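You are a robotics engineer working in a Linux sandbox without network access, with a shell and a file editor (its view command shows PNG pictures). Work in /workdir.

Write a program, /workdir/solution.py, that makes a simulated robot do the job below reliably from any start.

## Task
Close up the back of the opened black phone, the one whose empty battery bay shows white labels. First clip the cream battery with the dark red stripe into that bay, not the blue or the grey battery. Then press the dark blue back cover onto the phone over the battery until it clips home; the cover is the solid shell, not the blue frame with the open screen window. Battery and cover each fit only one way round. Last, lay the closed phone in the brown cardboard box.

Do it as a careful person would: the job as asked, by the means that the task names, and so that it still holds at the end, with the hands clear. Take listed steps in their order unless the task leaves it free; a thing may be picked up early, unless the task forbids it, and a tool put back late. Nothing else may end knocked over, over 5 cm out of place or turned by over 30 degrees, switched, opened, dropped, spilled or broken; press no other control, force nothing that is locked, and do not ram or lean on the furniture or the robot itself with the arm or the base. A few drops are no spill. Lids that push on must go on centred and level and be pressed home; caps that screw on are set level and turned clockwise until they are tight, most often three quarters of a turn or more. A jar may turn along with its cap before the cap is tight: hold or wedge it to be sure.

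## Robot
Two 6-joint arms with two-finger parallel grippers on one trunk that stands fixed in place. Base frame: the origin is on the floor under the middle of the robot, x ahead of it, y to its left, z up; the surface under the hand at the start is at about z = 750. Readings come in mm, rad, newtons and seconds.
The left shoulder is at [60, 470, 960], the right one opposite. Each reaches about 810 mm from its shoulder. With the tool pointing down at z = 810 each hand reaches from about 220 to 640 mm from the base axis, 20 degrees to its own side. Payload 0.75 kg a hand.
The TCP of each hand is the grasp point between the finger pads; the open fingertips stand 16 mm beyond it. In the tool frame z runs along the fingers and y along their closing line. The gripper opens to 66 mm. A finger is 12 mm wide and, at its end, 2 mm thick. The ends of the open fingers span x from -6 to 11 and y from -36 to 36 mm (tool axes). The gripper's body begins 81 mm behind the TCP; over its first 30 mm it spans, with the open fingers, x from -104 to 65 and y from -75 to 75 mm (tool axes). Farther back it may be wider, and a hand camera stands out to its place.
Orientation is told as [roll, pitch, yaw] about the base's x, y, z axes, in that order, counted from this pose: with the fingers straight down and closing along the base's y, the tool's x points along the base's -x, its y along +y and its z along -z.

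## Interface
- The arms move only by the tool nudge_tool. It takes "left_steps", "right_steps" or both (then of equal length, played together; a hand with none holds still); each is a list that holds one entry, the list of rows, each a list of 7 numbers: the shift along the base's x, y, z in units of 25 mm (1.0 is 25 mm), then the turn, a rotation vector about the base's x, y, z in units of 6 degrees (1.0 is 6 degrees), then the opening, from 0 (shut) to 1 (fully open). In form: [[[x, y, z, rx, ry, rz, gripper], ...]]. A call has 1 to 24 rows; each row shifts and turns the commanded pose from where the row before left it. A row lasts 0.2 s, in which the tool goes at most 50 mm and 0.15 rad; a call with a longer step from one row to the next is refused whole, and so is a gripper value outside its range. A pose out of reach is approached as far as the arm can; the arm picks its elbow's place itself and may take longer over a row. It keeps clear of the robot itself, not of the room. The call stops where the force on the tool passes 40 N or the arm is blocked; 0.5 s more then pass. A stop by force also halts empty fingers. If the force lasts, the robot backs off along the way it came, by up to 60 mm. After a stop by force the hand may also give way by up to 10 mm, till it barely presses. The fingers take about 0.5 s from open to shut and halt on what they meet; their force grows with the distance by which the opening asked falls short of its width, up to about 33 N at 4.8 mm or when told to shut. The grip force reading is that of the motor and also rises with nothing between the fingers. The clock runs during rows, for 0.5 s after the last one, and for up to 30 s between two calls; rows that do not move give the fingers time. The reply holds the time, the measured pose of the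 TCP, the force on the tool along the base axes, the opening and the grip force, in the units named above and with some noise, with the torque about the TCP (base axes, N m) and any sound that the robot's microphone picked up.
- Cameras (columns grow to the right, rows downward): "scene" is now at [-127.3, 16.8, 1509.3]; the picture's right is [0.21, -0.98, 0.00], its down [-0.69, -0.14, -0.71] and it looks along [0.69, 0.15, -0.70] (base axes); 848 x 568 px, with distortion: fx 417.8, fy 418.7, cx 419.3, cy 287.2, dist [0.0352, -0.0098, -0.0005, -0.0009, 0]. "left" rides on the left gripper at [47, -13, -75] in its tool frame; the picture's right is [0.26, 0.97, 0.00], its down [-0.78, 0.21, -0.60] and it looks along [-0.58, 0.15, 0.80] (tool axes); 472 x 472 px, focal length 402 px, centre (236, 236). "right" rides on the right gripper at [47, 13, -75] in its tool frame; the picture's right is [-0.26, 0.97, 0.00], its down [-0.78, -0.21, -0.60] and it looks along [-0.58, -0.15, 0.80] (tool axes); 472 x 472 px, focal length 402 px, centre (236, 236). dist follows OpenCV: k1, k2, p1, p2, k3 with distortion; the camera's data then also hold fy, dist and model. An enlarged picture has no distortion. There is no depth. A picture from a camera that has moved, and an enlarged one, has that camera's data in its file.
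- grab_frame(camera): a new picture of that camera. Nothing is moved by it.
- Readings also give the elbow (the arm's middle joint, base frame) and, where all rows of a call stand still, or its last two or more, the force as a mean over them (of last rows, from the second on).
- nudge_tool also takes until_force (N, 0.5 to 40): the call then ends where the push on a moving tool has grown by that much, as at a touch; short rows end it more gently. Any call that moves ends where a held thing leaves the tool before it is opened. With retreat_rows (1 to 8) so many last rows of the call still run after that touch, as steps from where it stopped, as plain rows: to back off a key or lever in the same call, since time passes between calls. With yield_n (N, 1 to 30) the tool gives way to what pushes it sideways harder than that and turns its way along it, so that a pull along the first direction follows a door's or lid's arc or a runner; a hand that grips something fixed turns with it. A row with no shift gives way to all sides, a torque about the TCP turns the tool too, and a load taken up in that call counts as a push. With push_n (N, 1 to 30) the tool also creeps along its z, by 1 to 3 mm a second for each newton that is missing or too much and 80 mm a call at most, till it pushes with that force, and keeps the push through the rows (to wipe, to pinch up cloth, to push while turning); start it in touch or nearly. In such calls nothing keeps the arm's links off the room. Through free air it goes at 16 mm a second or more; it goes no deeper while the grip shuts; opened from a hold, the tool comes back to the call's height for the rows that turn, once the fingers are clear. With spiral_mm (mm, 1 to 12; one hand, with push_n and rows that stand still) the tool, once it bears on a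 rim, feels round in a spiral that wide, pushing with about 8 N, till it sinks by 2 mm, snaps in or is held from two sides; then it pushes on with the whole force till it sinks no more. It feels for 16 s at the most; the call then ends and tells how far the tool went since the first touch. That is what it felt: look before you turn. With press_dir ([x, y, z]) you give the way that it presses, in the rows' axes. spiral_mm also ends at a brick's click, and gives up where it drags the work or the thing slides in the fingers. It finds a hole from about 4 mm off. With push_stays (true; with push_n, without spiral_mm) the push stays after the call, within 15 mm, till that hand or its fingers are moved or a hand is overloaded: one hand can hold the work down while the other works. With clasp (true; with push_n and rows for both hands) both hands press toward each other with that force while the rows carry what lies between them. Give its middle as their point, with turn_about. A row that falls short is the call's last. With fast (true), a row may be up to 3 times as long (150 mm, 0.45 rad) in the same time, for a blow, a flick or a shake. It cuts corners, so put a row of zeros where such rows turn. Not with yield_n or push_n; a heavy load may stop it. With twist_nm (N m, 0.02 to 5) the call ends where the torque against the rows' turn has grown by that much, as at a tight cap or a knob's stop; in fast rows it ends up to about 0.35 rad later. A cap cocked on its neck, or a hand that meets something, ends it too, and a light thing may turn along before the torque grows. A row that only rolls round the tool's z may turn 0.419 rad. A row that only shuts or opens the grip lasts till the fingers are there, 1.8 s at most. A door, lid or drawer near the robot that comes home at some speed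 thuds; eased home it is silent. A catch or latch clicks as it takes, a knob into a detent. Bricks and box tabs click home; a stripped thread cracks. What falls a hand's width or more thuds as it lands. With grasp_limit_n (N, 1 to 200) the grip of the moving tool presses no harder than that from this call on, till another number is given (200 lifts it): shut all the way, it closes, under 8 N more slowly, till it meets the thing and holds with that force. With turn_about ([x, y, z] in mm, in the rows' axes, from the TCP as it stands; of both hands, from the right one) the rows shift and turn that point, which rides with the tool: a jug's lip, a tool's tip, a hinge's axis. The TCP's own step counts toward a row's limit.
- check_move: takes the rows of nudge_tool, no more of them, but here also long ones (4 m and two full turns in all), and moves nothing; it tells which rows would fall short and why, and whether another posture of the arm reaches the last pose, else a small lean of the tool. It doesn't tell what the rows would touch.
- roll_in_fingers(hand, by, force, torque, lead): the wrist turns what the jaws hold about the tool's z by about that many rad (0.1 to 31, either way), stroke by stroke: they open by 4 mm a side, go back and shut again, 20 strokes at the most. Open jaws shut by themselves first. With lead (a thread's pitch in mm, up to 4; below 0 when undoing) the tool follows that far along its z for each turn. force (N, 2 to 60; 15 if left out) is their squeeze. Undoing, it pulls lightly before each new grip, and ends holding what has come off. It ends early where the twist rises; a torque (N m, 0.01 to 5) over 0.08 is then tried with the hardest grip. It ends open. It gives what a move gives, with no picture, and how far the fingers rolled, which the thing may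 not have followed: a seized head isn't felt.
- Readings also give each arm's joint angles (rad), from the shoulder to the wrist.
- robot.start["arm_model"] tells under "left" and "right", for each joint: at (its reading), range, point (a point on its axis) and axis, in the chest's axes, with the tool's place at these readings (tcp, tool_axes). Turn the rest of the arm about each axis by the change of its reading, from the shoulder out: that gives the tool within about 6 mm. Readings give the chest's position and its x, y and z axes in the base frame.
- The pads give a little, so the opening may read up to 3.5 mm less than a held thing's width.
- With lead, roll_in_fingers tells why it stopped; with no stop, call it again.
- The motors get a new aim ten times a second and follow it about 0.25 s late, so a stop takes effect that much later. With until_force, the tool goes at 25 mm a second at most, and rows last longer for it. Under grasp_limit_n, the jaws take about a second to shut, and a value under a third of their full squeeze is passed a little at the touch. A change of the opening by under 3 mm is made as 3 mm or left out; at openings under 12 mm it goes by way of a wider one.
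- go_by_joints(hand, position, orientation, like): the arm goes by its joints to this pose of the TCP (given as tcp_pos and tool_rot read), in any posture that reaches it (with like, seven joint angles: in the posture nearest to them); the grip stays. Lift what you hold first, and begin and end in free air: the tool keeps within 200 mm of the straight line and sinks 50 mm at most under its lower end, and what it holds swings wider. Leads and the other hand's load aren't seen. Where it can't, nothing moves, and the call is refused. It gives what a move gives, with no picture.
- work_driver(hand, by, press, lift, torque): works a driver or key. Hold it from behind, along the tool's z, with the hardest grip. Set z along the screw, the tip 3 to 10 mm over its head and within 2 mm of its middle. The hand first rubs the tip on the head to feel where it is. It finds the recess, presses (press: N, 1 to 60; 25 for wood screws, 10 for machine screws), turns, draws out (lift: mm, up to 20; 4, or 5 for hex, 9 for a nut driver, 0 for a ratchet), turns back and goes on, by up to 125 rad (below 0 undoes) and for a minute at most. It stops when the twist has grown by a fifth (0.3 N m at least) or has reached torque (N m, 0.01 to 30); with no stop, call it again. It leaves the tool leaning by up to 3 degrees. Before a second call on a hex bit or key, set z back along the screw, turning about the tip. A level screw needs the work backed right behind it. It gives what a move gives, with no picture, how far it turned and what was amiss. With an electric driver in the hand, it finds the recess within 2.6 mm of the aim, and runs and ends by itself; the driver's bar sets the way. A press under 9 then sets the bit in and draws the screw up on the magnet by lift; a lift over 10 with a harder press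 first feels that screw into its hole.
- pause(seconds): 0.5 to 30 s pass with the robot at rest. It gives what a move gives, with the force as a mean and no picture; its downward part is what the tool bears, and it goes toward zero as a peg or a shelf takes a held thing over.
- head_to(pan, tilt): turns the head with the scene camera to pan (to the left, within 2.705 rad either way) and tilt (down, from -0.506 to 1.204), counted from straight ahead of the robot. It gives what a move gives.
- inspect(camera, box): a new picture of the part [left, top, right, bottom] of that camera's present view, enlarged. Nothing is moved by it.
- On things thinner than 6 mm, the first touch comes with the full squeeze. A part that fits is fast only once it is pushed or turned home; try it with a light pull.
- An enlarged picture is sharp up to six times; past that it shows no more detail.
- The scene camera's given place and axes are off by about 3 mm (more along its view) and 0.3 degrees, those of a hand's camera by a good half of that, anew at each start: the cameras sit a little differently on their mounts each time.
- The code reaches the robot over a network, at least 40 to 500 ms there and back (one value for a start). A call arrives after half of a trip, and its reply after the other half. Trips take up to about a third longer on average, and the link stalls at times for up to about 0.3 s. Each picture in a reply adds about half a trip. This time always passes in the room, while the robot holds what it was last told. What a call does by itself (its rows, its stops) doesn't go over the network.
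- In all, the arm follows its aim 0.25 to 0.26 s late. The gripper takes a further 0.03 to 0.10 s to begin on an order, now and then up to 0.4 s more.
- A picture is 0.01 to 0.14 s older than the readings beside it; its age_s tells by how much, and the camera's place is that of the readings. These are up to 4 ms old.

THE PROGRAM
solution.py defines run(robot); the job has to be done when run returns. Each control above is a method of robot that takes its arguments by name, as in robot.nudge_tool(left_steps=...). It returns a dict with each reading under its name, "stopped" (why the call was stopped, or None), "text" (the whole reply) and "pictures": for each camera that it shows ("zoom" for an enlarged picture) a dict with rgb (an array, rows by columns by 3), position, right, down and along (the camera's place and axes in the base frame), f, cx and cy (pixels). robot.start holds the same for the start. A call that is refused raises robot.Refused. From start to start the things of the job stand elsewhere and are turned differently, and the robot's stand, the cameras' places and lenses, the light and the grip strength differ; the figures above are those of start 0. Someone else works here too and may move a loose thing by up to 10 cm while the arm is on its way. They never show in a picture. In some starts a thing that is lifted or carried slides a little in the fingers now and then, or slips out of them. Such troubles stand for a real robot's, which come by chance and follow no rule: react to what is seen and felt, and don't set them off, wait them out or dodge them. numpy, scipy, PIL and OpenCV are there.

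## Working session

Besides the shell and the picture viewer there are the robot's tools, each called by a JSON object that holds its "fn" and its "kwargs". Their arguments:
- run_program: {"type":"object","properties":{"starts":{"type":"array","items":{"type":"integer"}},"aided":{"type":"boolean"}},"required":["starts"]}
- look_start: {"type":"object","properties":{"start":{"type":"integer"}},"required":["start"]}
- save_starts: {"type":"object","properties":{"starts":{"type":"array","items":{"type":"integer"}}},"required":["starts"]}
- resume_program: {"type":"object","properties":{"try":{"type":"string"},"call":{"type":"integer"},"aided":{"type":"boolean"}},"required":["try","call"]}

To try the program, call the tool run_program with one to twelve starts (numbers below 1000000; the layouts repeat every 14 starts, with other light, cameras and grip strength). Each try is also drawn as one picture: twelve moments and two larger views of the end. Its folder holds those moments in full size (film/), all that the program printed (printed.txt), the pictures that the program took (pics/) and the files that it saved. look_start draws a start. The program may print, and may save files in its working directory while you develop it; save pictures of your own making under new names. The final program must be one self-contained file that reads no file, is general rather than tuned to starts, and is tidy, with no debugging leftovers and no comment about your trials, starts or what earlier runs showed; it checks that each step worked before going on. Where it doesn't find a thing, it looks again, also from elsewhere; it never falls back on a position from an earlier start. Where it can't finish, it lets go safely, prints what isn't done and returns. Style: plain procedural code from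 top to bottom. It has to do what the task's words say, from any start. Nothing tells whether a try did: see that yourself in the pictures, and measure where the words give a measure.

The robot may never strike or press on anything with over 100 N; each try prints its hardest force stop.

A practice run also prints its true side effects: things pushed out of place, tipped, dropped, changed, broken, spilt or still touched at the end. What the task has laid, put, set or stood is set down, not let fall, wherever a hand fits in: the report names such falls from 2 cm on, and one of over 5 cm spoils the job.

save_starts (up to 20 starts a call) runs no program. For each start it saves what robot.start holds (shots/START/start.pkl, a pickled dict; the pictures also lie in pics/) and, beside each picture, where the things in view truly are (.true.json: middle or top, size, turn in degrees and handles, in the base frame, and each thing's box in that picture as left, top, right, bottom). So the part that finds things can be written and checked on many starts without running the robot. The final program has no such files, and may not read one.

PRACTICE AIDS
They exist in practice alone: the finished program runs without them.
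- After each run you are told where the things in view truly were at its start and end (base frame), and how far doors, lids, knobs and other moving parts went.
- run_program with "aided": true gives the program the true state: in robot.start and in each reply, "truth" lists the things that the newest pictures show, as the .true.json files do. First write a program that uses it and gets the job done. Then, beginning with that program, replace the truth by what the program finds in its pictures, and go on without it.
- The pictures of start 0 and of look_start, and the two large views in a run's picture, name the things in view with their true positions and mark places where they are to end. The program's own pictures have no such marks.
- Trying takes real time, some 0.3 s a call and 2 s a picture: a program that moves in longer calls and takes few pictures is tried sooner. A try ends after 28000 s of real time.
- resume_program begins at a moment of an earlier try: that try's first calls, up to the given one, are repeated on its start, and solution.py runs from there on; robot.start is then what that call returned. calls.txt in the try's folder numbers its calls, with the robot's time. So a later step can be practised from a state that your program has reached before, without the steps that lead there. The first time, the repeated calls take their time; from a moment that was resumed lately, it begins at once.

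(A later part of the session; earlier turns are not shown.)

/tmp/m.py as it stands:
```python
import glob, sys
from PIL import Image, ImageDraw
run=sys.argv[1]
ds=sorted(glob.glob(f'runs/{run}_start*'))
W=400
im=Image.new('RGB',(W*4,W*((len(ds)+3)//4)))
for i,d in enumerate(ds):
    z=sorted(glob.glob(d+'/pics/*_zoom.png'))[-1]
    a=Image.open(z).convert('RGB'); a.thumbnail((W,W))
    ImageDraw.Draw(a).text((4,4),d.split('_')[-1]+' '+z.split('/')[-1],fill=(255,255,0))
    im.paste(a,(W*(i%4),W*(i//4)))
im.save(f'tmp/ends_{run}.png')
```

{"fn": "run_program", "kwargs": {"starts": [135,136,138,139,140,141,142,143,144,145,146,151]}}

```text
start 135: the program ran to its end; ended at 377 s after 209 calls; force stops 0; side effects: none; picture: runs/081_start135/film.png
truly, at the start (base frame, mm): opened keypad phone middle [287.0, 9.0, 756.0], turned -37.0 degrees; box for repaired phones top [557.0, -8.0, 752.0], turned -63.0 degrees; cream phone battery middle [350.0, -100.0, 788.0], turned 90.0 degrees; phone back cover middle [350.0, 150.0, 781.0], turned 90.0 degrees; small transformer middle [354.0, -101.0, 767.0], turned 90.0 degrees; solder wire spool middle [366.0, 150.0, 763.0], turned 90.0 degrees; hot air heat knob middle [419.0, -252.0, 808.0], turned to -0.0 degrees (shut -120.0, open 120.0); hot air switch middle [424.0, -295.0, 807.0], turned to 12.0 degrees (shut 12.0, open -12.0); hot air station middle [495.0, -266.0, 817.0], turned -90.0 degrees; hot air station flex middle [463.0, 118.0, 757.0]; hot air handpiece middle [534.0, -188.0, 795.0], turned -180.0 degrees; grey phone battery middle [495.0, 200.0, 753.0], turned 172.0 degrees; hot air cradle middle [543.0, -188.0, 780.0], turned 90.0 degrees; hot air station plug middle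 [460.0, 350.0, 783.0], turned 90.0 degrees; blue phone battery middle [555.0, 175.0, 753.0], turned -160.0 degrees; box for repaired phones middle [557.0, -8.0, 780.0], turned -63.0 degrees
truly, at the end (base frame, mm): opened keypad phone middle [572.0, -25.0, 759.0], turned 117.0 degrees; box for repaired phones top [556.0, -8.0, 752.0], turned -63.0 degrees; hot air switch middle [424.0, -295.0, 807.0], turned to 12.0 degrees (shut 12.0, open -12.0); hot air heat knob middle [419.0, -252.0, 808.0], turned to -0.0 degrees (shut -120.0, open 120.0); green flux lid middle [280.0, 480.0, 771.0], turned 90.0 degrees; flux jar middle [280.0, 480.0, 762.0], turned 90.0 degrees; hot air station plug middle [460.0, 350.0, 783.0], turned 90.0 degrees; solder wire spool middle [366.0, 150.0, 763.0], turned 90.0 degrees; hot air station middle [495.0, -266.0, 817.0], turned -90.0 degrees; small transformer middle [354.0, -100.0, 767.0], turned 90.0 degrees; parts tray middle [280.0, 600.0, 759.0], turned 90.0 degrees; grey phone battery middle [495.0, 200.0, 753.0], turned 172.0 degrees; hot air station flex middle [463.0, 118.0, 757.0]; hot air handpiece middle [534.0, -188.0, 795.0], turned -180.0 degrees; hot air cradle middle [543.0, -188.0, 780.0], turned 90.0 degrees; blue phone battery middle [555.0, 175.0, 753.0], turned -160.0 degrees
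truly, parts that move: hot air heat knob turns from -120 (shut) to 120 (open) degrees: -0 at the start, -0 to -0 on the way, -0 at the end; hot air switch turns from 12 (shut) to -12 (open) degrees: 12 at the start, 12 to 12 on the way, 12 at the end
Done.

start 136: the program ran to its end; ended at 379 s after 216 calls; force stops 0; side effects: none; picture: runs/081_start136/film.png
truly, at the start (base frame, mm): opened keypad phone middle [263.0, 4.0, 756.0], turned 125.0 degrees; box for repaired phones top [550.0, 38.0, 752.0], turned -180.0 degrees; cream phone battery middle [350.0, -100.0, 788.0], turned 90.0 degrees; small transformer middle [354.0, -101.0, 767.0], turned 90.0 degrees; hot air heat knob middle [419.0, -252.0, 808.0], turned to -0.0 degrees (shut -120.0, open 120.0); hot air switch middle [424.0, -295.0, 807.0], turned to 12.0 degrees (shut 12.0, open -12.0); hot air station middle [495.0, -266.0, 817.0], turned -90.0 degrees; phone back cover middle [350.0, 150.0, 781.0], turned 90.0 degrees; hot air handpiece middle [534.0, -188.0, 795.0], turned -180.0 degrees; solder wire spool middle [366.0, 150.0, 763.0], turned 90.0 degrees; hot air cradle middle [543.0, -188.0, 780.0], turned 90.0 degrees; box for repaired phones middle [550.0, 38.0, 780.0], turned -180.0 degrees; hot air station flex middle [463.0, 118.0, 757.0]; hot air station plug middle [460.0, 350.0, 783.0], turned 90.0 degrees; grey phone battery middle [495.0, 200.0, 753.0], turned 172.0 degrees; blue phone battery middle [555.0, 175.0, 753.0], turned -160.0 degrees
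truly, at the end (base frame, mm): opened keypad phone middle [538.0, 34.0, 759.0], turned -98.0 degrees; box for repaired phones top [549.0, 38.0, 752.0], turned -180.0 degrees; hot air switch middle [424.0, -295.0, 807.0], turned to 12.0 degrees (shut 12.0, open -12.0); hot air heat knob middle [419.0, -252.0, 808.0], turned to -0.0 degrees (shut -120.0, open 120.0); green flux lid middle [280.0, 480.0, 771.0], turned 90.0 degrees; flux jar middle [280.0, 480.0, 762.0], turned 90.0 degrees; hot air station plug middle [460.0, 350.0, 783.0], turned 90.0 degrees; solder wire spool middle [366.0, 150.0, 763.0], turned 90.0 degrees; hot air station middle [495.0, -266.0, 817.0], turned -90.0 degrees; charging hub plug middle [460.0, 447.0, 783.0], turned 90.0 degrees; small transformer middle [354.0, -100.0, 767.0], turned 90.0 degrees; parts tray middle [280.0, 600.0, 759.0], turned 90.0 degrees; grey phone battery middle [495.0, 200.0, 753.0], turned 172.0 degrees; hot air station flex middle [463.0, 118.0, 757.0]; hot air handpiece middle [534.0, -188.0, 795.0], turned -180.0 degrees; hot air cradle middle [543.0, -188.0, 780.0], turned 90.0 degrees
truly, parts that move: hot air heat knob turns from -120 (shut) to 120 (open) degrees: -0 at the start, -0 to -0 on the way, -0 at the end; hot air switch turns from 12 (shut) to -12 (open) degrees: 12 at the start, 12 to 12 on the way, 12 at the end
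Trouble while trying to clip the battery into the phone: the right arm was stopped: stopped in row 4 (right hand): the held thing left the tool; the commanded pose is now the measured one
Done.

start 138: the program ran to its end; ended at 384 s after 205 calls; force stops 0; side effects: none; picture: runs/081_start138/film.png
truly, at the start (base frame, mm): opened keypad phone middle [297.0, 64.0, 756.0], turned 76.0 degrees; box for repaired phones top [535.0, 0.0, 752.0], turned 96.0 degrees; cream phone battery middle [350.0, -100.0, 788.0], turned 90.0 degrees; phone back cover middle [350.0, 150.0, 781.0], turned 90.0 degrees; solder wire spool middle [365.0, 150.0, 763.0], turned 90.0 degrees; small transformer middle [355.0, -100.0, 767.0], turned 90.0 degrees; hot air heat knob middle [419.0, -252.0, 808.0], turned to -0.0 degrees (shut -120.0, open 120.0); hot air station flex middle [463.0, 118.0, 757.0]; hot air station middle [495.0, -266.0, 817.0], turned -90.0 degrees; hot air handpiece middle [534.0, -188.0, 795.0], turned -180.0 degrees; grey phone battery middle [495.0, 200.0, 753.0], turned 172.0 degrees; box for repaired phones middle [535.0, 0.0, 780.0], turned 96.0 degrees; hot air station plug middle [460.0, 350.0, 783.0], turned 90.0 degrees; hot air cradle middle [543.0, -188.0, 780.0], turned 90.0 degrees; blue phone battery middle [555.0, 175.0, 753.0], turned -160.0 degrees; charging hub plug middle [460.0, 447.0, 783.0], turned 90.0 degrees
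truly, at the end (base frame, mm): opened keypad phone middle [541.0, -18.0, 759.0], turned 102.0 degrees; box for repaired phones top [534.0, 0.0, 752.0], turned 96.0 degrees; hot air switch middle [424.0, -295.0, 807.0], turned to 12.0 degrees (shut 12.0, open -12.0); hot air heat knob middle [419.0, -252.0, 808.0], turned to -0.0 degrees (shut -120.0, open 120.0); green flux lid middle [280.0, 480.0, 771.0], turned 90.0 degrees; flux jar middle [280.0, 480.0, 762.0], turned 90.0 degrees; hot air station plug middle [460.0, 350.0, 783.0], turned 90.0 degrees; solder wire spool middle [365.0, 150.0, 763.0], turned 90.0 degrees; hot air station middle [495.0, -266.0, 817.0], turned -90.0 degrees; small transformer middle [355.0, -100.0, 767.0], turned 90.0 degrees; parts tray middle [280.0, 600.0, 759.0], turned 90.0 degrees; grey phone battery middle [495.0, 200.0, 753.0], turned 172.0 degrees; hot air station flex middle [463.0, 118.0, 757.0]; hot air handpiece middle [534.0, -188.0, 795.0], turned -180.0 degrees; hot air cradle middle [543.0, -188.0, 780.0], turned 90.0 degrees; blue phone battery middle [555.0, 175.0, 753.0], turned -160.0 degrees
truly, parts that move: hot air heat knob turns from -120 (shut) to 120 (open) degrees: -0 at the start, -0 to -0 on the way, -0 at the end; hot air switch turns from 12 (shut) to -12 (open) degrees: 12 at the start, 12 to 12 on the way, 12 at the end
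Done.

start 139: the program ran to its end; ended at 462 s after 259 calls; force stops 0; side effects: none; picture: runs/081_start139/film.png
truly, at the start (base frame, mm): opened keypad phone middle [330.0, 14.0, 756.0], turned 89.0 degrees; box for repaired phones top [505.0, 11.0, 757.0], turned -87.0 degrees; hot air station plug middle [460.0, 400.0, 783.0], turned 90.0 degrees; phone back cover middle [350.0, 200.0, 781.0], turned 90.0 degrees; cream phone battery middle [350.0, -50.0, 788.0], turned 90.0 degrees; solder wire spool middle [366.0, 200.0, 763.0], turned 90.0 degrees; grey phone battery middle [495.0, 250.0, 753.0], turned 172.0 degrees; small transformer middle [354.0, -51.0, 767.0], turned 90.0 degrees; hot air station flex middle [465.0, 167.0, 760.0]; hot air heat knob middle [419.0, -202.0, 808.0], turned to -0.0 degrees (shut -120.0, open 120.0); blue phone battery middle [555.0, 225.0, 753.0], turned -160.0 degrees; charging hub plug middle [460.0, 497.0, 783.0], turned 90.0 degrees; cream socket adaptor middle [689.0, 283.0, 841.0], turned 80.0 degrees; hot air station middle [495.0, -216.0, 817.0], turned -90.0 degrees; steel power unit middle [680.0, 361.0, 786.0], turned 107.0 degrees; box for repaired phones middle [506.0, 11.0, 785.0], turned -87.0 degrees
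truly, at the end (base frame, mm): opened keypad phone middle [501.0, 27.0, 762.0], turned -85.0 degrees; box for repaired phones top [504.0, 10.0, 756.0], turned -87.0 degrees; hot air switch middle [424.0, -245.0, 807.0], turned to 12.0 degrees (shut 12.0, open -12.0); solder wire spool middle [366.0, 200.0, 763.0], turned 90.0 degrees; hot air heat knob middle [419.0, -202.0, 808.0], turned to -0.0 degrees (shut -120.0, open 120.0); green flux lid middle [280.0, 530.0, 771.0], turned 90.0 degrees; hot air station plug middle [460.0, 400.0, 783.0], turned 90.0 degrees; flux jar middle [280.0, 530.0, 762.0], turned 90.0 degrees; hot air station middle [495.0, -216.0, 817.0], turned -90.0 degrees; charging hub plug middle [460.0, 497.0, 783.0], turned 90.0 degrees; grey phone battery middle [495.0, 250.0, 753.0], turned 172.0 degrees; hot air station flex middle [464.0, 167.0, 759.0]; small transformer middle [354.0, -50.0, 767.0], turned 90.0 degrees; black phone charger middle [460.0, 594.0, 792.0], turned 90.0 degrees; parts tray middle [280.0, 650.0, 759.0], turned 90.0 degrees; blue phone battery middle [555.0, 225.0, 753.0], turned -160.0 degrees
truly, parts that move: hot air heat knob turns from -120 (shut) to 120 (open) degrees: -0 at the start, -0 to -0 on the way, -0 at the end; hot air switch turns from 12 (shut) to -12 (open) degrees: 12 at the start, 12 to 12 on the way, 12 at the end
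Trouble while trying to lay the phone in the box: the left arm was stopped: stopped in row 16 (left hand): the held thing left the tool; the commanded pose is now the measured one
Trouble while trying to lay the phone in the box: the closed phone lay awkwardly for the left hand
Done.

start 140: the program ran to its end; ended at 959 s after 475 calls; force stops 0; side effects: none; picture: runs/081_start140/film.png
truly, at the start (base frame, mm): opened keypad phone middle [353.0, 26.0, 756.0], turned 151.0 degrees; box for repaired phones top [549.0, 42.0, 752.0], turned -176.0 degrees; hot air station plug middle [460.0, 350.0, 783.0], turned 90.0 degrees; grey phone battery middle [495.0, 200.0, 753.0], turned 172.0 degrees; charging hub plug middle [460.0, 447.0, 783.0], turned 90.0 degrees; phone back cover middle [350.0, 150.0, 781.0], turned 90.0 degrees; cream phone battery middle [350.0, -100.0, 788.0], turned 90.0 degrees; blue phone battery middle [555.0, 175.0, 753.0], turned -160.0 degrees; solder wire spool middle [365.0, 150.0, 763.0], turned 90.0 degrees; cream socket adaptor middle [689.0, 233.0, 841.0], turned 80.0 degrees; hot air station flex middle [463.0, 118.0, 757.0]; small transformer middle [355.0, -100.0, 767.0], turned 90.0 degrees; steel power unit middle [680.0, 312.0, 786.0], turned 107.0 degrees; black phone charger middle [460.0, 544.0, 792.0], turned 90.0 degrees; hot air heat knob middle [419.0, -252.0, 808.0], turned to -0.0 degrees (shut -120.0, open 120.0); green flux lid middle [280.0, 480.0, 771.0], turned 90.0 degrees
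truly, at the end (base frame, mm): opened keypad phone middle [543.0, 39.0, 759.0], turned -98.0 degrees; box for repaired phones top [548.0, 43.0, 752.0], turned -176.0 degrees; hot air switch middle [424.0, -295.0, 807.0], turned to 12.0 degrees (shut 12.0, open -12.0); hot air heat knob middle [419.0, -252.0, 808.0], turned to -0.0 degrees (shut -120.0, open 120.0); green flux lid middle [280.0, 480.0, 771.0], turned 90.0 degrees; flux jar middle [280.0, 480.0, 762.0], turned 90.0 degrees; hot air station plug middle [460.0, 350.0, 783.0], turned 90.0 degrees; solder wire spool middle [365.0, 150.0, 763.0], turned 90.0 degrees; hot air station middle [495.0, -266.0, 817.0], turned -90.0 degrees; charging hub plug middle [460.0, 447.0, 783.0], turned 90.0 degrees; small transformer middle [355.0, -100.0, 767.0], turned 90.0 degrees; parts tray middle [280.0, 600.0, 759.0], turned 90.0 degrees; grey phone battery middle [495.0, 200.0, 753.0], turned 172.0 degrees; hot air station flex middle [463.0, 118.0, 757.0]; hot air handpiece middle [534.0, -188.0, 795.0], turned -180.0 degrees; hot air cradle middle [543.0, -188.0, 780.0], turned 90.0 degrees
truly, parts that move: hot air heat knob turns from -120 (shut) to 120 (open) degrees: -0 at the start, -0 to -0 on the way, -0 at the end; hot air switch turns from 12 (shut) to -12 (open) degrees: 12 at the start, 12 to 12 on the way, 12 at the end
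Trouble while trying to press the back cover home: the cover did not clip in
Trouble while trying to press the back cover home: the cover did not clip in
Done.

start 141: the program ran to its end; ended at 339 s after 203 calls; force stops 0; side effects: none; picture: runs/081_start141/film.png
truly, at the start (base frame, mm): opened keypad phone middle [285.0, 116.0, 756.0], turned 105.0 degrees; box for repaired phones top [615.0, 85.0, 752.0], turned 90.0 degrees; cream phone battery middle [400.0, -50.0, 788.0], turned 90.0 degrees; small transformer middle [404.0, -51.0, 767.0], turned 90.0 degrees; hot air heat knob middle [469.0, -202.0, 808.0], turned to -0.0 degrees (shut -120.0, open 120.0); hot air station middle [545.0, -216.0, 817.0], turned -90.0 degrees; phone back cover middle [400.0, 200.0, 781.0], turned 90.0 degrees; hot air handpiece middle [584.0, -138.0, 795.0], turned -180.0 degrees; solder wire spool middle [416.0, 200.0, 763.0], turned 90.0 degrees; hot air cradle middle [593.0, -138.0, 780.0], turned 90.0 degrees; hot air station flex middle [513.0, 168.0, 757.0]; hot air station plug middle [510.0, 400.0, 783.0], turned 90.0 degrees; box for repaired phones middle [615.0, 85.0, 780.0], turned 90.0 degrees; grey phone battery middle [545.0, 250.0, 753.0], turned 172.0 degrees; green flux lid middle [330.0, 530.0, 771.0], turned 90.0 degrees; charging hub plug middle [510.0, 497.0, 783.0], turned 90.0 degrees
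truly, at the end (base frame, mm): opened keypad phone middle [624.0, 106.0, 759.0], turned -91.0 degrees; box for repaired phones top [614.0, 85.0, 752.0], turned 90.0 degrees; green flux lid middle [330.0, 530.0, 771.0], turned 90.0 degrees; hot air switch middle [474.0, -245.0, 807.0], turned to 12.0 degrees (shut 12.0, open -12.0); solder wire spool middle [416.0, 200.0, 763.0], turned 90.0 degrees; flux jar middle [330.0, 530.0, 762.0], turned 90.0 degrees; hot air heat knob middle [469.0, -202.0, 808.0], turned to -0.0 degrees (shut -120.0, open 120.0); hot air station plug middle [510.0, 400.0, 783.0], turned 90.0 degrees; hot air station middle [545.0, -216.0, 817.0], turned -90.0 degrees; charging hub plug middle [510.0, 497.0, 783.0], turned 90.0 degrees; grey phone battery middle [545.0, 250.0, 753.0], turned 172.0 degrees; small transformer middle [404.0, -50.0, 767.0], turned 90.0 degrees; hot air station flex middle [513.0, 168.0, 757.0]; parts tray middle [330.0, 650.0, 759.0], turned 90.0 degrees; blue phone battery middle [605.0, 225.0, 753.0], turned -160.0 degrees; hot air handpiece middle [584.0, -138.0, 795.0], turned -180.0 degrees
truly, parts that move: hot air heat knob turns from -120 (shut) to 120 (open) degrees: -0 at the start, -0 to -0 on the way, -0 at the end; hot air switch turns from 12 (shut) to -12 (open) degrees: 12 at the start, 12 to 12 on the way, 12 at the end; tweezer leg turns from 0 (shut) to 3 (open) degrees: -0 at the start, -0 to -0 on the way, -0 at the end
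Done.

start 142: the program ran to its end; ended at 357 s after 200 calls; force stops 0; side effects: none; picture: runs/081_start142/film.png
truly, at the start (base frame, mm): opened keypad phone middle [311.0, -18.0, 756.0], turned 81.0 degrees; box for repaired phones top [557.0, -44.0, 752.0], turned -10.0 degrees; phone back cover middle [350.0, 150.0, 781.0], turned 90.0 degrees; solder wire spool middle [366.0, 150.0, 763.0], turned 90.0 degrees; hot air station flex middle [463.0, 118.0, 757.0]; hot air station plug middle [460.0, 350.0, 783.0], turned 90.0 degrees; grey phone battery middle [495.0, 200.0, 753.0], turned 172.0 degrees; hot air heat knob middle [419.0, -252.0, 808.0], turned to -0.0 degrees (shut -120.0, open 120.0); cream phone battery middle [350.0, -100.0, 788.0], turned 90.0 degrees; blue phone battery middle [555.0, 175.0, 753.0], turned -160.0 degrees; hot air switch middle [424.0, -295.0, 807.0], turned to 12.0 degrees (shut 12.0, open -12.0); small transformer middle [354.0, -101.0, 767.0], turned 90.0 degrees; hot air station middle [495.0, -266.0, 817.0], turned -90.0 degrees; charging hub plug middle [460.0, 447.0, 783.0], turned 90.0 degrees; cream socket adaptor middle [689.0, 233.0, 841.0], turned 80.0 degrees; hot air handpiece middle [534.0, -188.0, 795.0], turned -180.0 degrees
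truly, at the end (base frame, mm): opened keypad phone middle [557.0, -45.0, 759.0], turned 90.0 degrees; box for repaired phones top [556.0, -45.0, 752.0], turned -10.0 degrees; hot air switch middle [424.0, -295.0, 807.0], turned to 12.0 degrees (shut 12.0, open -12.0); green flux lid middle [280.0, 480.0, 771.0], turned 90.0 degrees; hot air heat knob middle [419.0, -252.0, 808.0], turned to -0.0 degrees (shut -120.0, open 120.0); flux jar middle [280.0, 480.0, 762.0], turned 90.0 degrees; hot air station plug middle [460.0, 350.0, 783.0], turned 90.0 degrees; solder wire spool middle [366.0, 150.0, 763.0], turned 90.0 degrees; hot air station middle [495.0, -266.0, 817.0], turned -90.0 degrees; charging hub plug middle [460.0, 447.0, 783.0], turned 90.0 degrees; small transformer middle [355.0, -100.0, 767.0], turned 90.0 degrees; parts tray middle [280.0, 600.0, 759.0], turned 90.0 degrees; grey phone battery middle [495.0, 200.0, 753.0], turned 172.0 degrees; hot air station flex middle [463.0, 118.0, 757.0]; hot air handpiece middle [534.0, -188.0, 795.0], turned -180.0 degrees; hot air cradle middle [543.0, -188.0, 780.0], turned 90.0 degrees
truly, parts that move: hot air heat knob turns from -120 (shut) to 120 (open) degrees: -0 at the start, -0 to -0 on the way, -0 at the end; hot air switch turns from 12 (shut) to -12 (open) degrees: 12 at the start, 12 to 12 on the way, 12 at the end
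Done.

start 143: the program ran to its end; ended at 356 s after 220 calls; force stops 0; side effects: none; picture: runs/081_start143/film.png
truly, at the start (base frame, mm): opened keypad phone middle [313.0, 17.0, 756.0], turned 64.0 degrees; box for repaired phones top [581.0, -29.0, 752.0], turned 102.0 degrees; phone back cover middle [350.0, 150.0, 781.0], turned 90.0 degrees; solder wire spool middle [365.0, 150.0, 763.0], turned 90.0 degrees; cream phone battery middle [350.0, -100.0, 788.0], turned 90.0 degrees; hot air station plug middle [460.0, 350.0, 783.0], turned 90.0 degrees; small transformer middle [355.0, -100.0, 767.0], turned 90.0 degrees; hot air station flex middle [463.0, 118.0, 757.0]; grey phone battery middle [495.0, 200.0, 753.0], turned 172.0 degrees; hot air heat knob middle [419.0, -252.0, 808.0], turned to -0.0 degrees (shut -120.0, open 120.0); blue phone battery middle [555.0, 175.0, 753.0], turned -160.0 degrees; charging hub plug middle [460.0, 447.0, 783.0], turned 90.0 degrees; hot air switch middle [424.0, -295.0, 807.0], turned to 12.0 degrees (shut 12.0, open -12.0); hot air station middle [495.0, -266.0, 817.0], turned -90.0 degrees; cream socket adaptor middle [689.0, 233.0, 841.0], turned 80.0 degrees; green flux lid middle [280.0, 480.0, 771.0], turned 90.0 degrees
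truly, at the end (base frame, mm): opened keypad phone middle [577.0, -38.0, 759.0], turned 105.0 degrees; box for repaired phones top [580.0, -29.0, 752.0], turned 102.0 degrees; hot air switch middle [424.0, -295.0, 807.0], turned to 12.0 degrees (shut 12.0, open -12.0); green flux lid middle [280.0, 480.0, 771.0], turned 90.0 degrees; hot air heat knob middle [419.0, -252.0, 808.0], turned to -0.0 degrees (shut -120.0, open 120.0); flux jar middle [280.0, 480.0, 762.0], turned 90.0 degrees; hot air station plug middle [460.0, 350.0, 783.0], turned 90.0 degrees; solder wire spool middle [365.0, 150.0, 763.0], turned 90.0 degrees; hot air station middle [495.0, -266.0, 817.0], turned -90.0 degrees; small transformer middle [355.0, -100.0, 767.0], turned 90.0 degrees; parts tray middle [280.0, 600.0, 759.0], turned 90.0 degrees; grey phone battery middle [495.0, 200.0, 753.0], turned 172.0 degrees; hot air station flex middle [463.0, 118.0, 757.0]; hot air handpiece middle [534.0, -188.0, 795.0], turned -180.0 degrees; hot air cradle middle [543.0, -188.0, 780.0], turned 90.0 degrees; blue phone battery middle [555.0, 175.0, 753.0], turned -160.0 degrees
truly, parts that move: hot air heat knob turns from -120 (shut) to 120 (open) degrees: -0 at the start, -0 to -0 on the way, -0 at the end; hot air switch turns from 12 (shut) to -12 (open) degrees: 12 at the start, 12 to 12 on the way, 12 at the end
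Done.

start 144: the program ran to its end; ended at 372 s after 219 calls; force stops 0; side effects: none; picture: runs/081_start144/film.png
truly, at the start (base frame, mm): opened keypad phone middle [313.0, 2.0, 756.0], turned 72.0 degrees; box for repaired phones top [520.0, -27.0, 758.0], turned 76.0 degrees; cream phone battery middle [350.0, -100.0, 788.0], turned 90.0 degrees; small transformer middle [354.0, -101.0, 767.0], turned 90.0 degrees; hot air heat knob middle [419.0, -252.0, 808.0], turned to -0.0 degrees (shut -120.0, open 120.0); hot air switch middle [424.0, -295.0, 807.0], turned to 12.0 degrees (shut 12.0, open -12.0); hot air station middle [495.0, -266.0, 817.0], turned -90.0 degrees; phone back cover middle [350.0, 150.0, 781.0], turned 90.0 degrees; hot air handpiece middle [534.0, -188.0, 795.0], turned -180.0 degrees; box for repaired phones middle [522.0, -28.0, 785.0], turned 76.0 degrees; solder wire spool middle [366.0, 150.0, 763.0], turned 90.0 degrees; hot air cradle middle [543.0, -188.0, 780.0], turned 90.0 degrees; hot air station flex middle [462.0, 116.0, 758.0]; grey phone battery middle [495.0, 200.0, 753.0], turned 172.0 degrees; hot air station plug middle [460.0, 350.0, 783.0], turned 90.0 degrees; blue phone battery middle [555.0, 175.0, 753.0], turned -160.0 degrees
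truly, at the end (base frame, mm): opened keypad phone middle [527.0, -38.0, 770.0], turned -18.0 degrees; box for repaired phones top [519.0, -31.0, 764.0], turned 72.0 degrees; hot air switch middle [424.0, -295.0, 807.0], turned to 12.0 degrees (shut 12.0, open -12.0); green flux lid middle [280.0, 480.0, 771.0], turned 90.0 degrees; hot air heat knob middle [419.0, -252.0, 808.0], turned to -0.0 degrees (shut -120.0, open 120.0); flux jar middle [280.0, 480.0, 762.0], turned 90.0 degrees; hot air station plug middle [460.0, 350.0, 783.0], turned 90.0 degrees; solder wire spool middle [366.0, 150.0, 763.0], turned 90.0 degrees; hot air station middle [495.0, -266.0, 817.0], turned -90.0 degrees; small transformer middle [354.0, -100.0, 767.0], turned 90.0 degrees; parts tray middle [280.0, 600.0, 759.0], turned 90.0 degrees; grey phone battery middle [495.0, 200.0, 753.0], turned 172.0 degrees; hot air station flex middle [462.0, 115.0, 759.0]; hot air handpiece middle [534.0, -188.0, 795.0], turned -180.0 degrees; hot air cradle middle [543.0, -188.0, 780.0], turned 90.0 degrees; blue phone battery middle [555.0, 175.0, 753.0], turned -160.0 degrees
truly, parts that move: hot air heat knob turns from -120 (shut) to 120 (open) degrees: -0 at the start, -0 to -0 on the way, -0 at the end; hot air switch turns from 12 (shut) to -12 (open) degrees: 12 at the start, 12 to 12 on the way, 12 at the end
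Done.

start 145: the program ran to its end; ended at 291 s after 193 calls; force stops 0; side effects: none; picture: runs/081_start145/film.png
truly, at the start (base frame, mm): opened keypad phone middle [358.0, -4.0, 756.0], turned 58.0 degrees; box for repaired phones top [532.0, -66.0, 752.0], turned 85.0 degrees; hot air heat knob middle [419.0, -302.0, 808.0], turned to -0.0 degrees (shut -120.0, open 120.0); hot air station middle [495.0, -316.0, 817.0], turned -90.0 degrees; hot air switch middle [424.0, -345.0, 807.0], turned to 12.0 degrees (shut 12.0, open -12.0); hot air handpiece middle [534.0, -238.0, 795.0], turned -180.0 degrees; cream phone battery middle [350.0, -150.0, 788.0], turned 90.0 degrees; small transformer middle [354.0, -151.0, 767.0], turned 90.0 degrees; hot air cradle middle [543.0, -238.0, 780.0], turned 90.0 degrees; phone back cover middle [350.0, 100.0, 781.0], turned 90.0 degrees; solder wire spool middle [366.0, 100.0, 763.0], turned 90.0 degrees; box for repaired phones middle [532.0, -66.0, 780.0], turned 85.0 degrees; hot air station flex middle [463.0, 68.0, 757.0]; hot air station plug middle [460.0, 300.0, 783.0], turned 90.0 degrees; grey phone battery middle [495.0, 150.0, 753.0], turned 172.0 degrees; blue phone battery middle [555.0, 125.0, 753.0], turned -160.0 degrees
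truly, at the end (base frame, mm): opened keypad phone middle [534.0, -83.0, 759.0], turned 82.0 degrees; box for repaired phones top [531.0, -64.0, 752.0], turned 85.0 degrees; green flux lid middle [280.0, 430.0, 771.0], turned 90.0 degrees; flux jar middle [280.0, 430.0, 762.0], turned 90.0 degrees; hot air heat knob middle [419.0, -302.0, 808.0], turned to -0.0 degrees (shut -120.0, open 120.0); hot air switch middle [424.0, -345.0, 807.0], turned to 12.0 degrees (shut 12.0, open -12.0); hot air station plug middle [460.0, 300.0, 783.0], turned 90.0 degrees; charging hub plug middle [460.0, 397.0, 783.0], turned 90.0 degrees; hot air station middle [495.0, -316.0, 817.0], turned -90.0 degrees; small transformer middle [354.0, -150.0, 767.0], turned 90.0 degrees; parts tray middle [280.0, 550.0, 759.0], turned 90.0 degrees; black phone charger middle [460.0, 494.0, 792.0], turned 90.0 degrees; solder wire spool middle [366.0, 100.0, 763.0], turned 90.0 degrees; hot air handpiece middle [534.0, -238.0, 795.0], turned -180.0 degrees; hot air cradle middle [543.0, -238.0, 780.0], turned 90.0 degrees; grey phone battery middle [495.0, 150.0, 753.0], turned 172.0 degrees
truly, parts that move: hot air heat knob turns from -120 (shut) to 120 (open) degrees: -0 at the start, -0 to -0 on the way, -0 at the end; hot air switch turns from 12 (shut) to -12 (open) degrees: 12 at the start, 12 to 12 on the way, 12 at the end
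Done.

start 146: the program ran to its end; ended at 322 s after 208 calls; force stops 0; side effects: none; picture: runs/081_start146/film.png
truly, at the start (base frame, mm): opened keypad phone middle [278.0, 25.0, 756.0], turned -129.0 degrees; box for repaired phones top [575.0, -22.0, 752.0], turned -77.0 degrees; phone back cover middle [350.0, 150.0, 781.0], turned 90.0 degrees; cream phone battery middle [350.0, -100.0, 788.0], turned 90.0 degrees; solder wire spool middle [366.0, 150.0, 763.0], turned 90.0 degrees; small transformer middle [354.0, -101.0, 767.0], turned 90.0 degrees; hot air heat knob middle [419.0, -252.0, 808.0], turned to -0.0 degrees (shut -120.0, open 120.0); hot air station flex middle [463.0, 118.0, 757.0]; grey phone battery middle [495.0, 200.0, 753.0], turned 172.0 degrees; hot air switch middle [424.0, -295.0, 807.0], turned to 12.0 degrees (shut 12.0, open -12.0); hot air station plug middle [460.0, 350.0, 783.0], turned 90.0 degrees; hot air station middle [495.0, -266.0, 817.0], turned -90.0 degrees; blue phone battery middle [555.0, 175.0, 753.0], turned -160.0 degrees; hot air handpiece middle [534.0, -188.0, 795.0], turned -180.0 degrees; hot air cradle middle [543.0, -188.0, 780.0], turned 90.0 degrees; box for repaired phones middle [575.0, -22.0, 780.0], turned -77.0 degrees
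truly, at the end (base frame, mm): opened keypad phone middle [576.0, -43.0, 759.0], turned 106.0 degrees; box for repaired phones top [574.0, -22.0, 752.0], turned -77.0 degrees; hot air switch middle [424.0, -295.0, 807.0], turned to 12.0 degrees (shut 12.0, open -12.0); hot air heat knob middle [419.0, -252.0, 808.0], turned to -0.0 degrees (shut -120.0, open 120.0); green flux lid middle [280.0, 480.0, 771.0], turned 90.0 degrees; flux jar middle [280.0, 480.0, 762.0], turned 90.0 degrees; hot air station plug middle [460.0, 350.0, 783.0], turned 90.0 degrees; solder wire spool middle [366.0, 150.0, 763.0], turned 90.0 degrees; hot air station middle [495.0, -266.0, 817.0], turned -90.0 degrees; charging hub plug middle [460.0, 447.0, 783.0], turned 90.0 degrees; small transformer middle [354.0, -100.0, 767.0], turned 90.0 degrees; parts tray middle [280.0, 600.0, 759.0], turned 90.0 degrees; grey phone battery middle [495.0, 200.0, 753.0], turned 172.0 degrees; hot air station flex middle [463.0, 118.0, 757.0]; hot air handpiece middle [534.0, -188.0, 795.0], turned -180.0 degrees; hot air cradle middle [543.0, -188.0, 780.0], turned 90.0 degrees
truly, parts that move: hot air heat knob turns from -120 (shut) to 120 (open) degrees: -0 at the start, -0 to -0 on the way, -0 at the end; hot air switch turns from 12 (shut) to -12 (open) degrees: 12 at the start, 12 to 12 on the way, 12 at the end
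Done.

start 151: the program ran to its end; ended at 327 s after 201 calls; force stops 0; side effects: none; picture: runs/081_start151/film.png
truly, at the start (base frame, mm): opened keypad phone middle [358.0, -21.0, 756.0], turned 92.0 degrees; box for repaired phones top [593.0, -57.0, 758.0], turned -21.0 degrees; cream phone battery middle [400.0, -150.0, 788.0], turned 90.0 degrees; phone back cover middle [400.0, 100.0, 781.0], turned 90.0 degrees; small transformer middle [404.0, -151.0, 767.0], turned 90.0 degrees; solder wire spool middle [416.0, 100.0, 763.0], turned 90.0 degrees; hot air heat knob middle [469.0, -302.0, 808.0], turned to -0.0 degrees (shut -120.0, open 120.0); hot air station flex middle [513.0, 67.0, 758.0]; hot air switch middle [474.0, -345.0, 807.0], turned to 12.0 degrees (shut 12.0, open -12.0); hot air station middle [545.0, -316.0, 817.0], turned -90.0 degrees; grey phone battery middle [545.0, 150.0, 753.0], turned 172.0 degrees; hot air station plug middle [510.0, 300.0, 783.0], turned 90.0 degrees; hot air handpiece middle [584.0, -238.0, 795.0], turned -180.0 degrees; blue phone battery middle [605.0, 125.0, 753.0], turned -160.0 degrees; box for repaired phones middle [594.0, -57.0, 785.0], turned -21.0 degrees; hot air cradle middle [593.0, -238.0, 780.0], turned 90.0 degrees
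truly, at the end (base frame, mm): opened keypad phone middle [579.0, -58.0, 765.0], turned -22.0 degrees; box for repaired phones top [592.0, -57.0, 759.0], turned -22.0 degrees; green flux lid middle [330.0, 430.0, 771.0], turned 90.0 degrees; flux jar middle [330.0, 430.0, 762.0], turned 90.0 degrees; hot air heat knob middle [469.0, -302.0, 808.0], turned to -0.0 degrees (shut -120.0, open 120.0); hot air switch middle [474.0, -345.0, 807.0], turned to 12.0 degrees (shut 12.0, open -12.0); small transformer middle [404.0, -150.0, 767.0], turned 90.0 degrees; hot air station plug middle [510.0, 300.0, 783.0], turned 90.0 degrees; parts tray middle [330.0, 550.0, 759.0], turned 90.0 degrees; charging hub plug middle [510.0, 397.0, 783.0], turned 90.0 degrees; hot air station middle [545.0, -316.0, 817.0], turned -90.0 degrees; solder wire spool middle [416.0, 100.0, 763.0], turned 90.0 degrees; black phone charger middle [510.0, 494.0, 792.0], turned 90.0 degrees; hot air handpiece middle [584.0, -238.0, 795.0], turned -180.0 degrees; grey phone battery middle [545.0, 150.0, 753.0], turned 172.0 degrees; hot air cradle middle [593.0, -238.0, 780.0], turned 90.0 degrees
truly, parts that move: hot air heat knob turns from -120 (shut) to 120 (open) degrees: -0 at the start, -0 to -0 on the way, -0 at the end; hot air switch turns from 12 (shut) to -12 (open) degrees: 12 at the start, 12 to 12 on the way, 12 at the end
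Done.
```

```bash
cd /workdir && python3 /tmp/m.py 081 && cmp solution.py runs/081_start151/solution.py && echo same; grep -c "left the tool" runs/08[01]_start*/printed.txt | grep -v ":0"; echo; grep -c "did not clip" runs/08[01]_start*/printed.txt | grep -v ":0"; ls runs/081_start144/pics | tail -12
```

```text
same
runs/080_start125/printed.txt:2
runs/080_start126/printed.txt:4
runs/080_start127/printed.txt:3
runs/080_start131/printed.txt:3
runs/080_start133/printed.txt:1
runs/081_start136/printed.txt:1
runs/081_start139/printed.txt:1

runs/080_start124/printed.txt:1
runs/080_start126/printed.txt:1
runs/080_start128/printed.txt:1
runs/080_start133/printed.txt:2
runs/081_start140/printed.txt:2
241_right.json
241_right.png
244_right.json
244_right.png
246_right.json
246_right.png
248_right.json
248_right.png
251_right.json
251_right.png
257_zoom.json
257_zoom.png
```

View /workdir/tmp/ends_081.png

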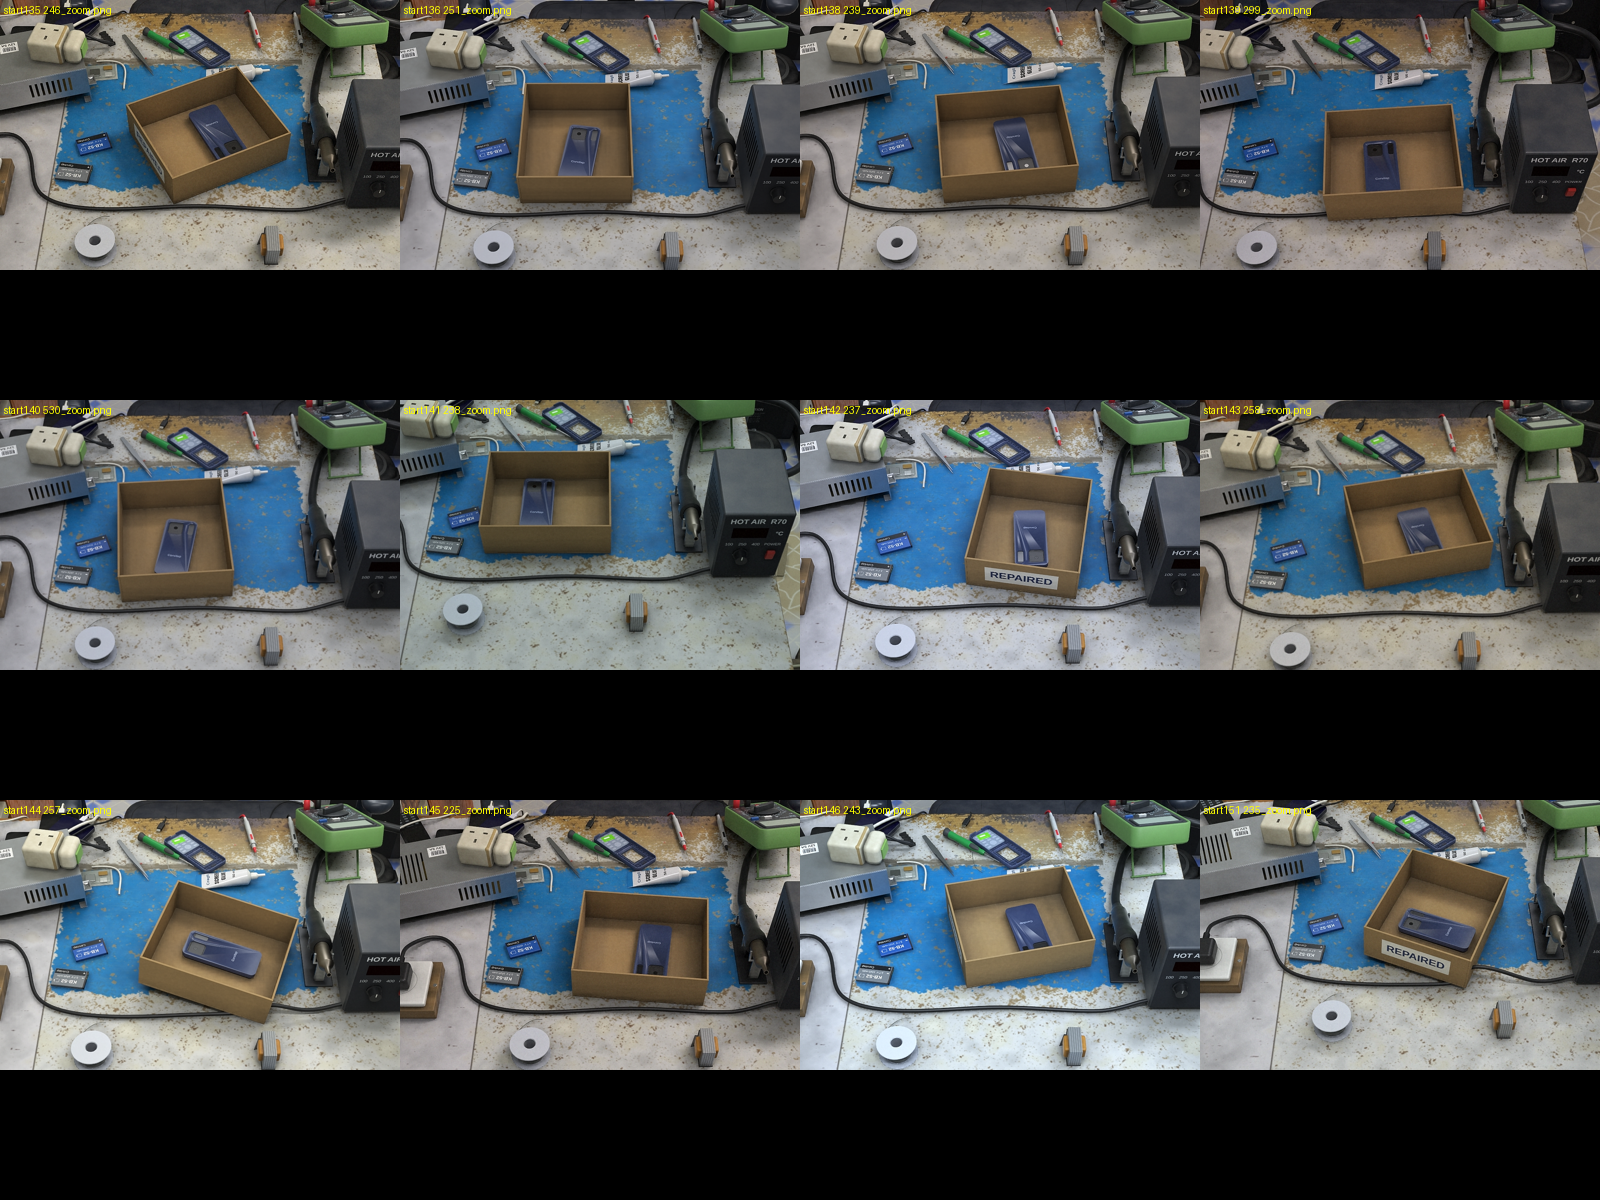

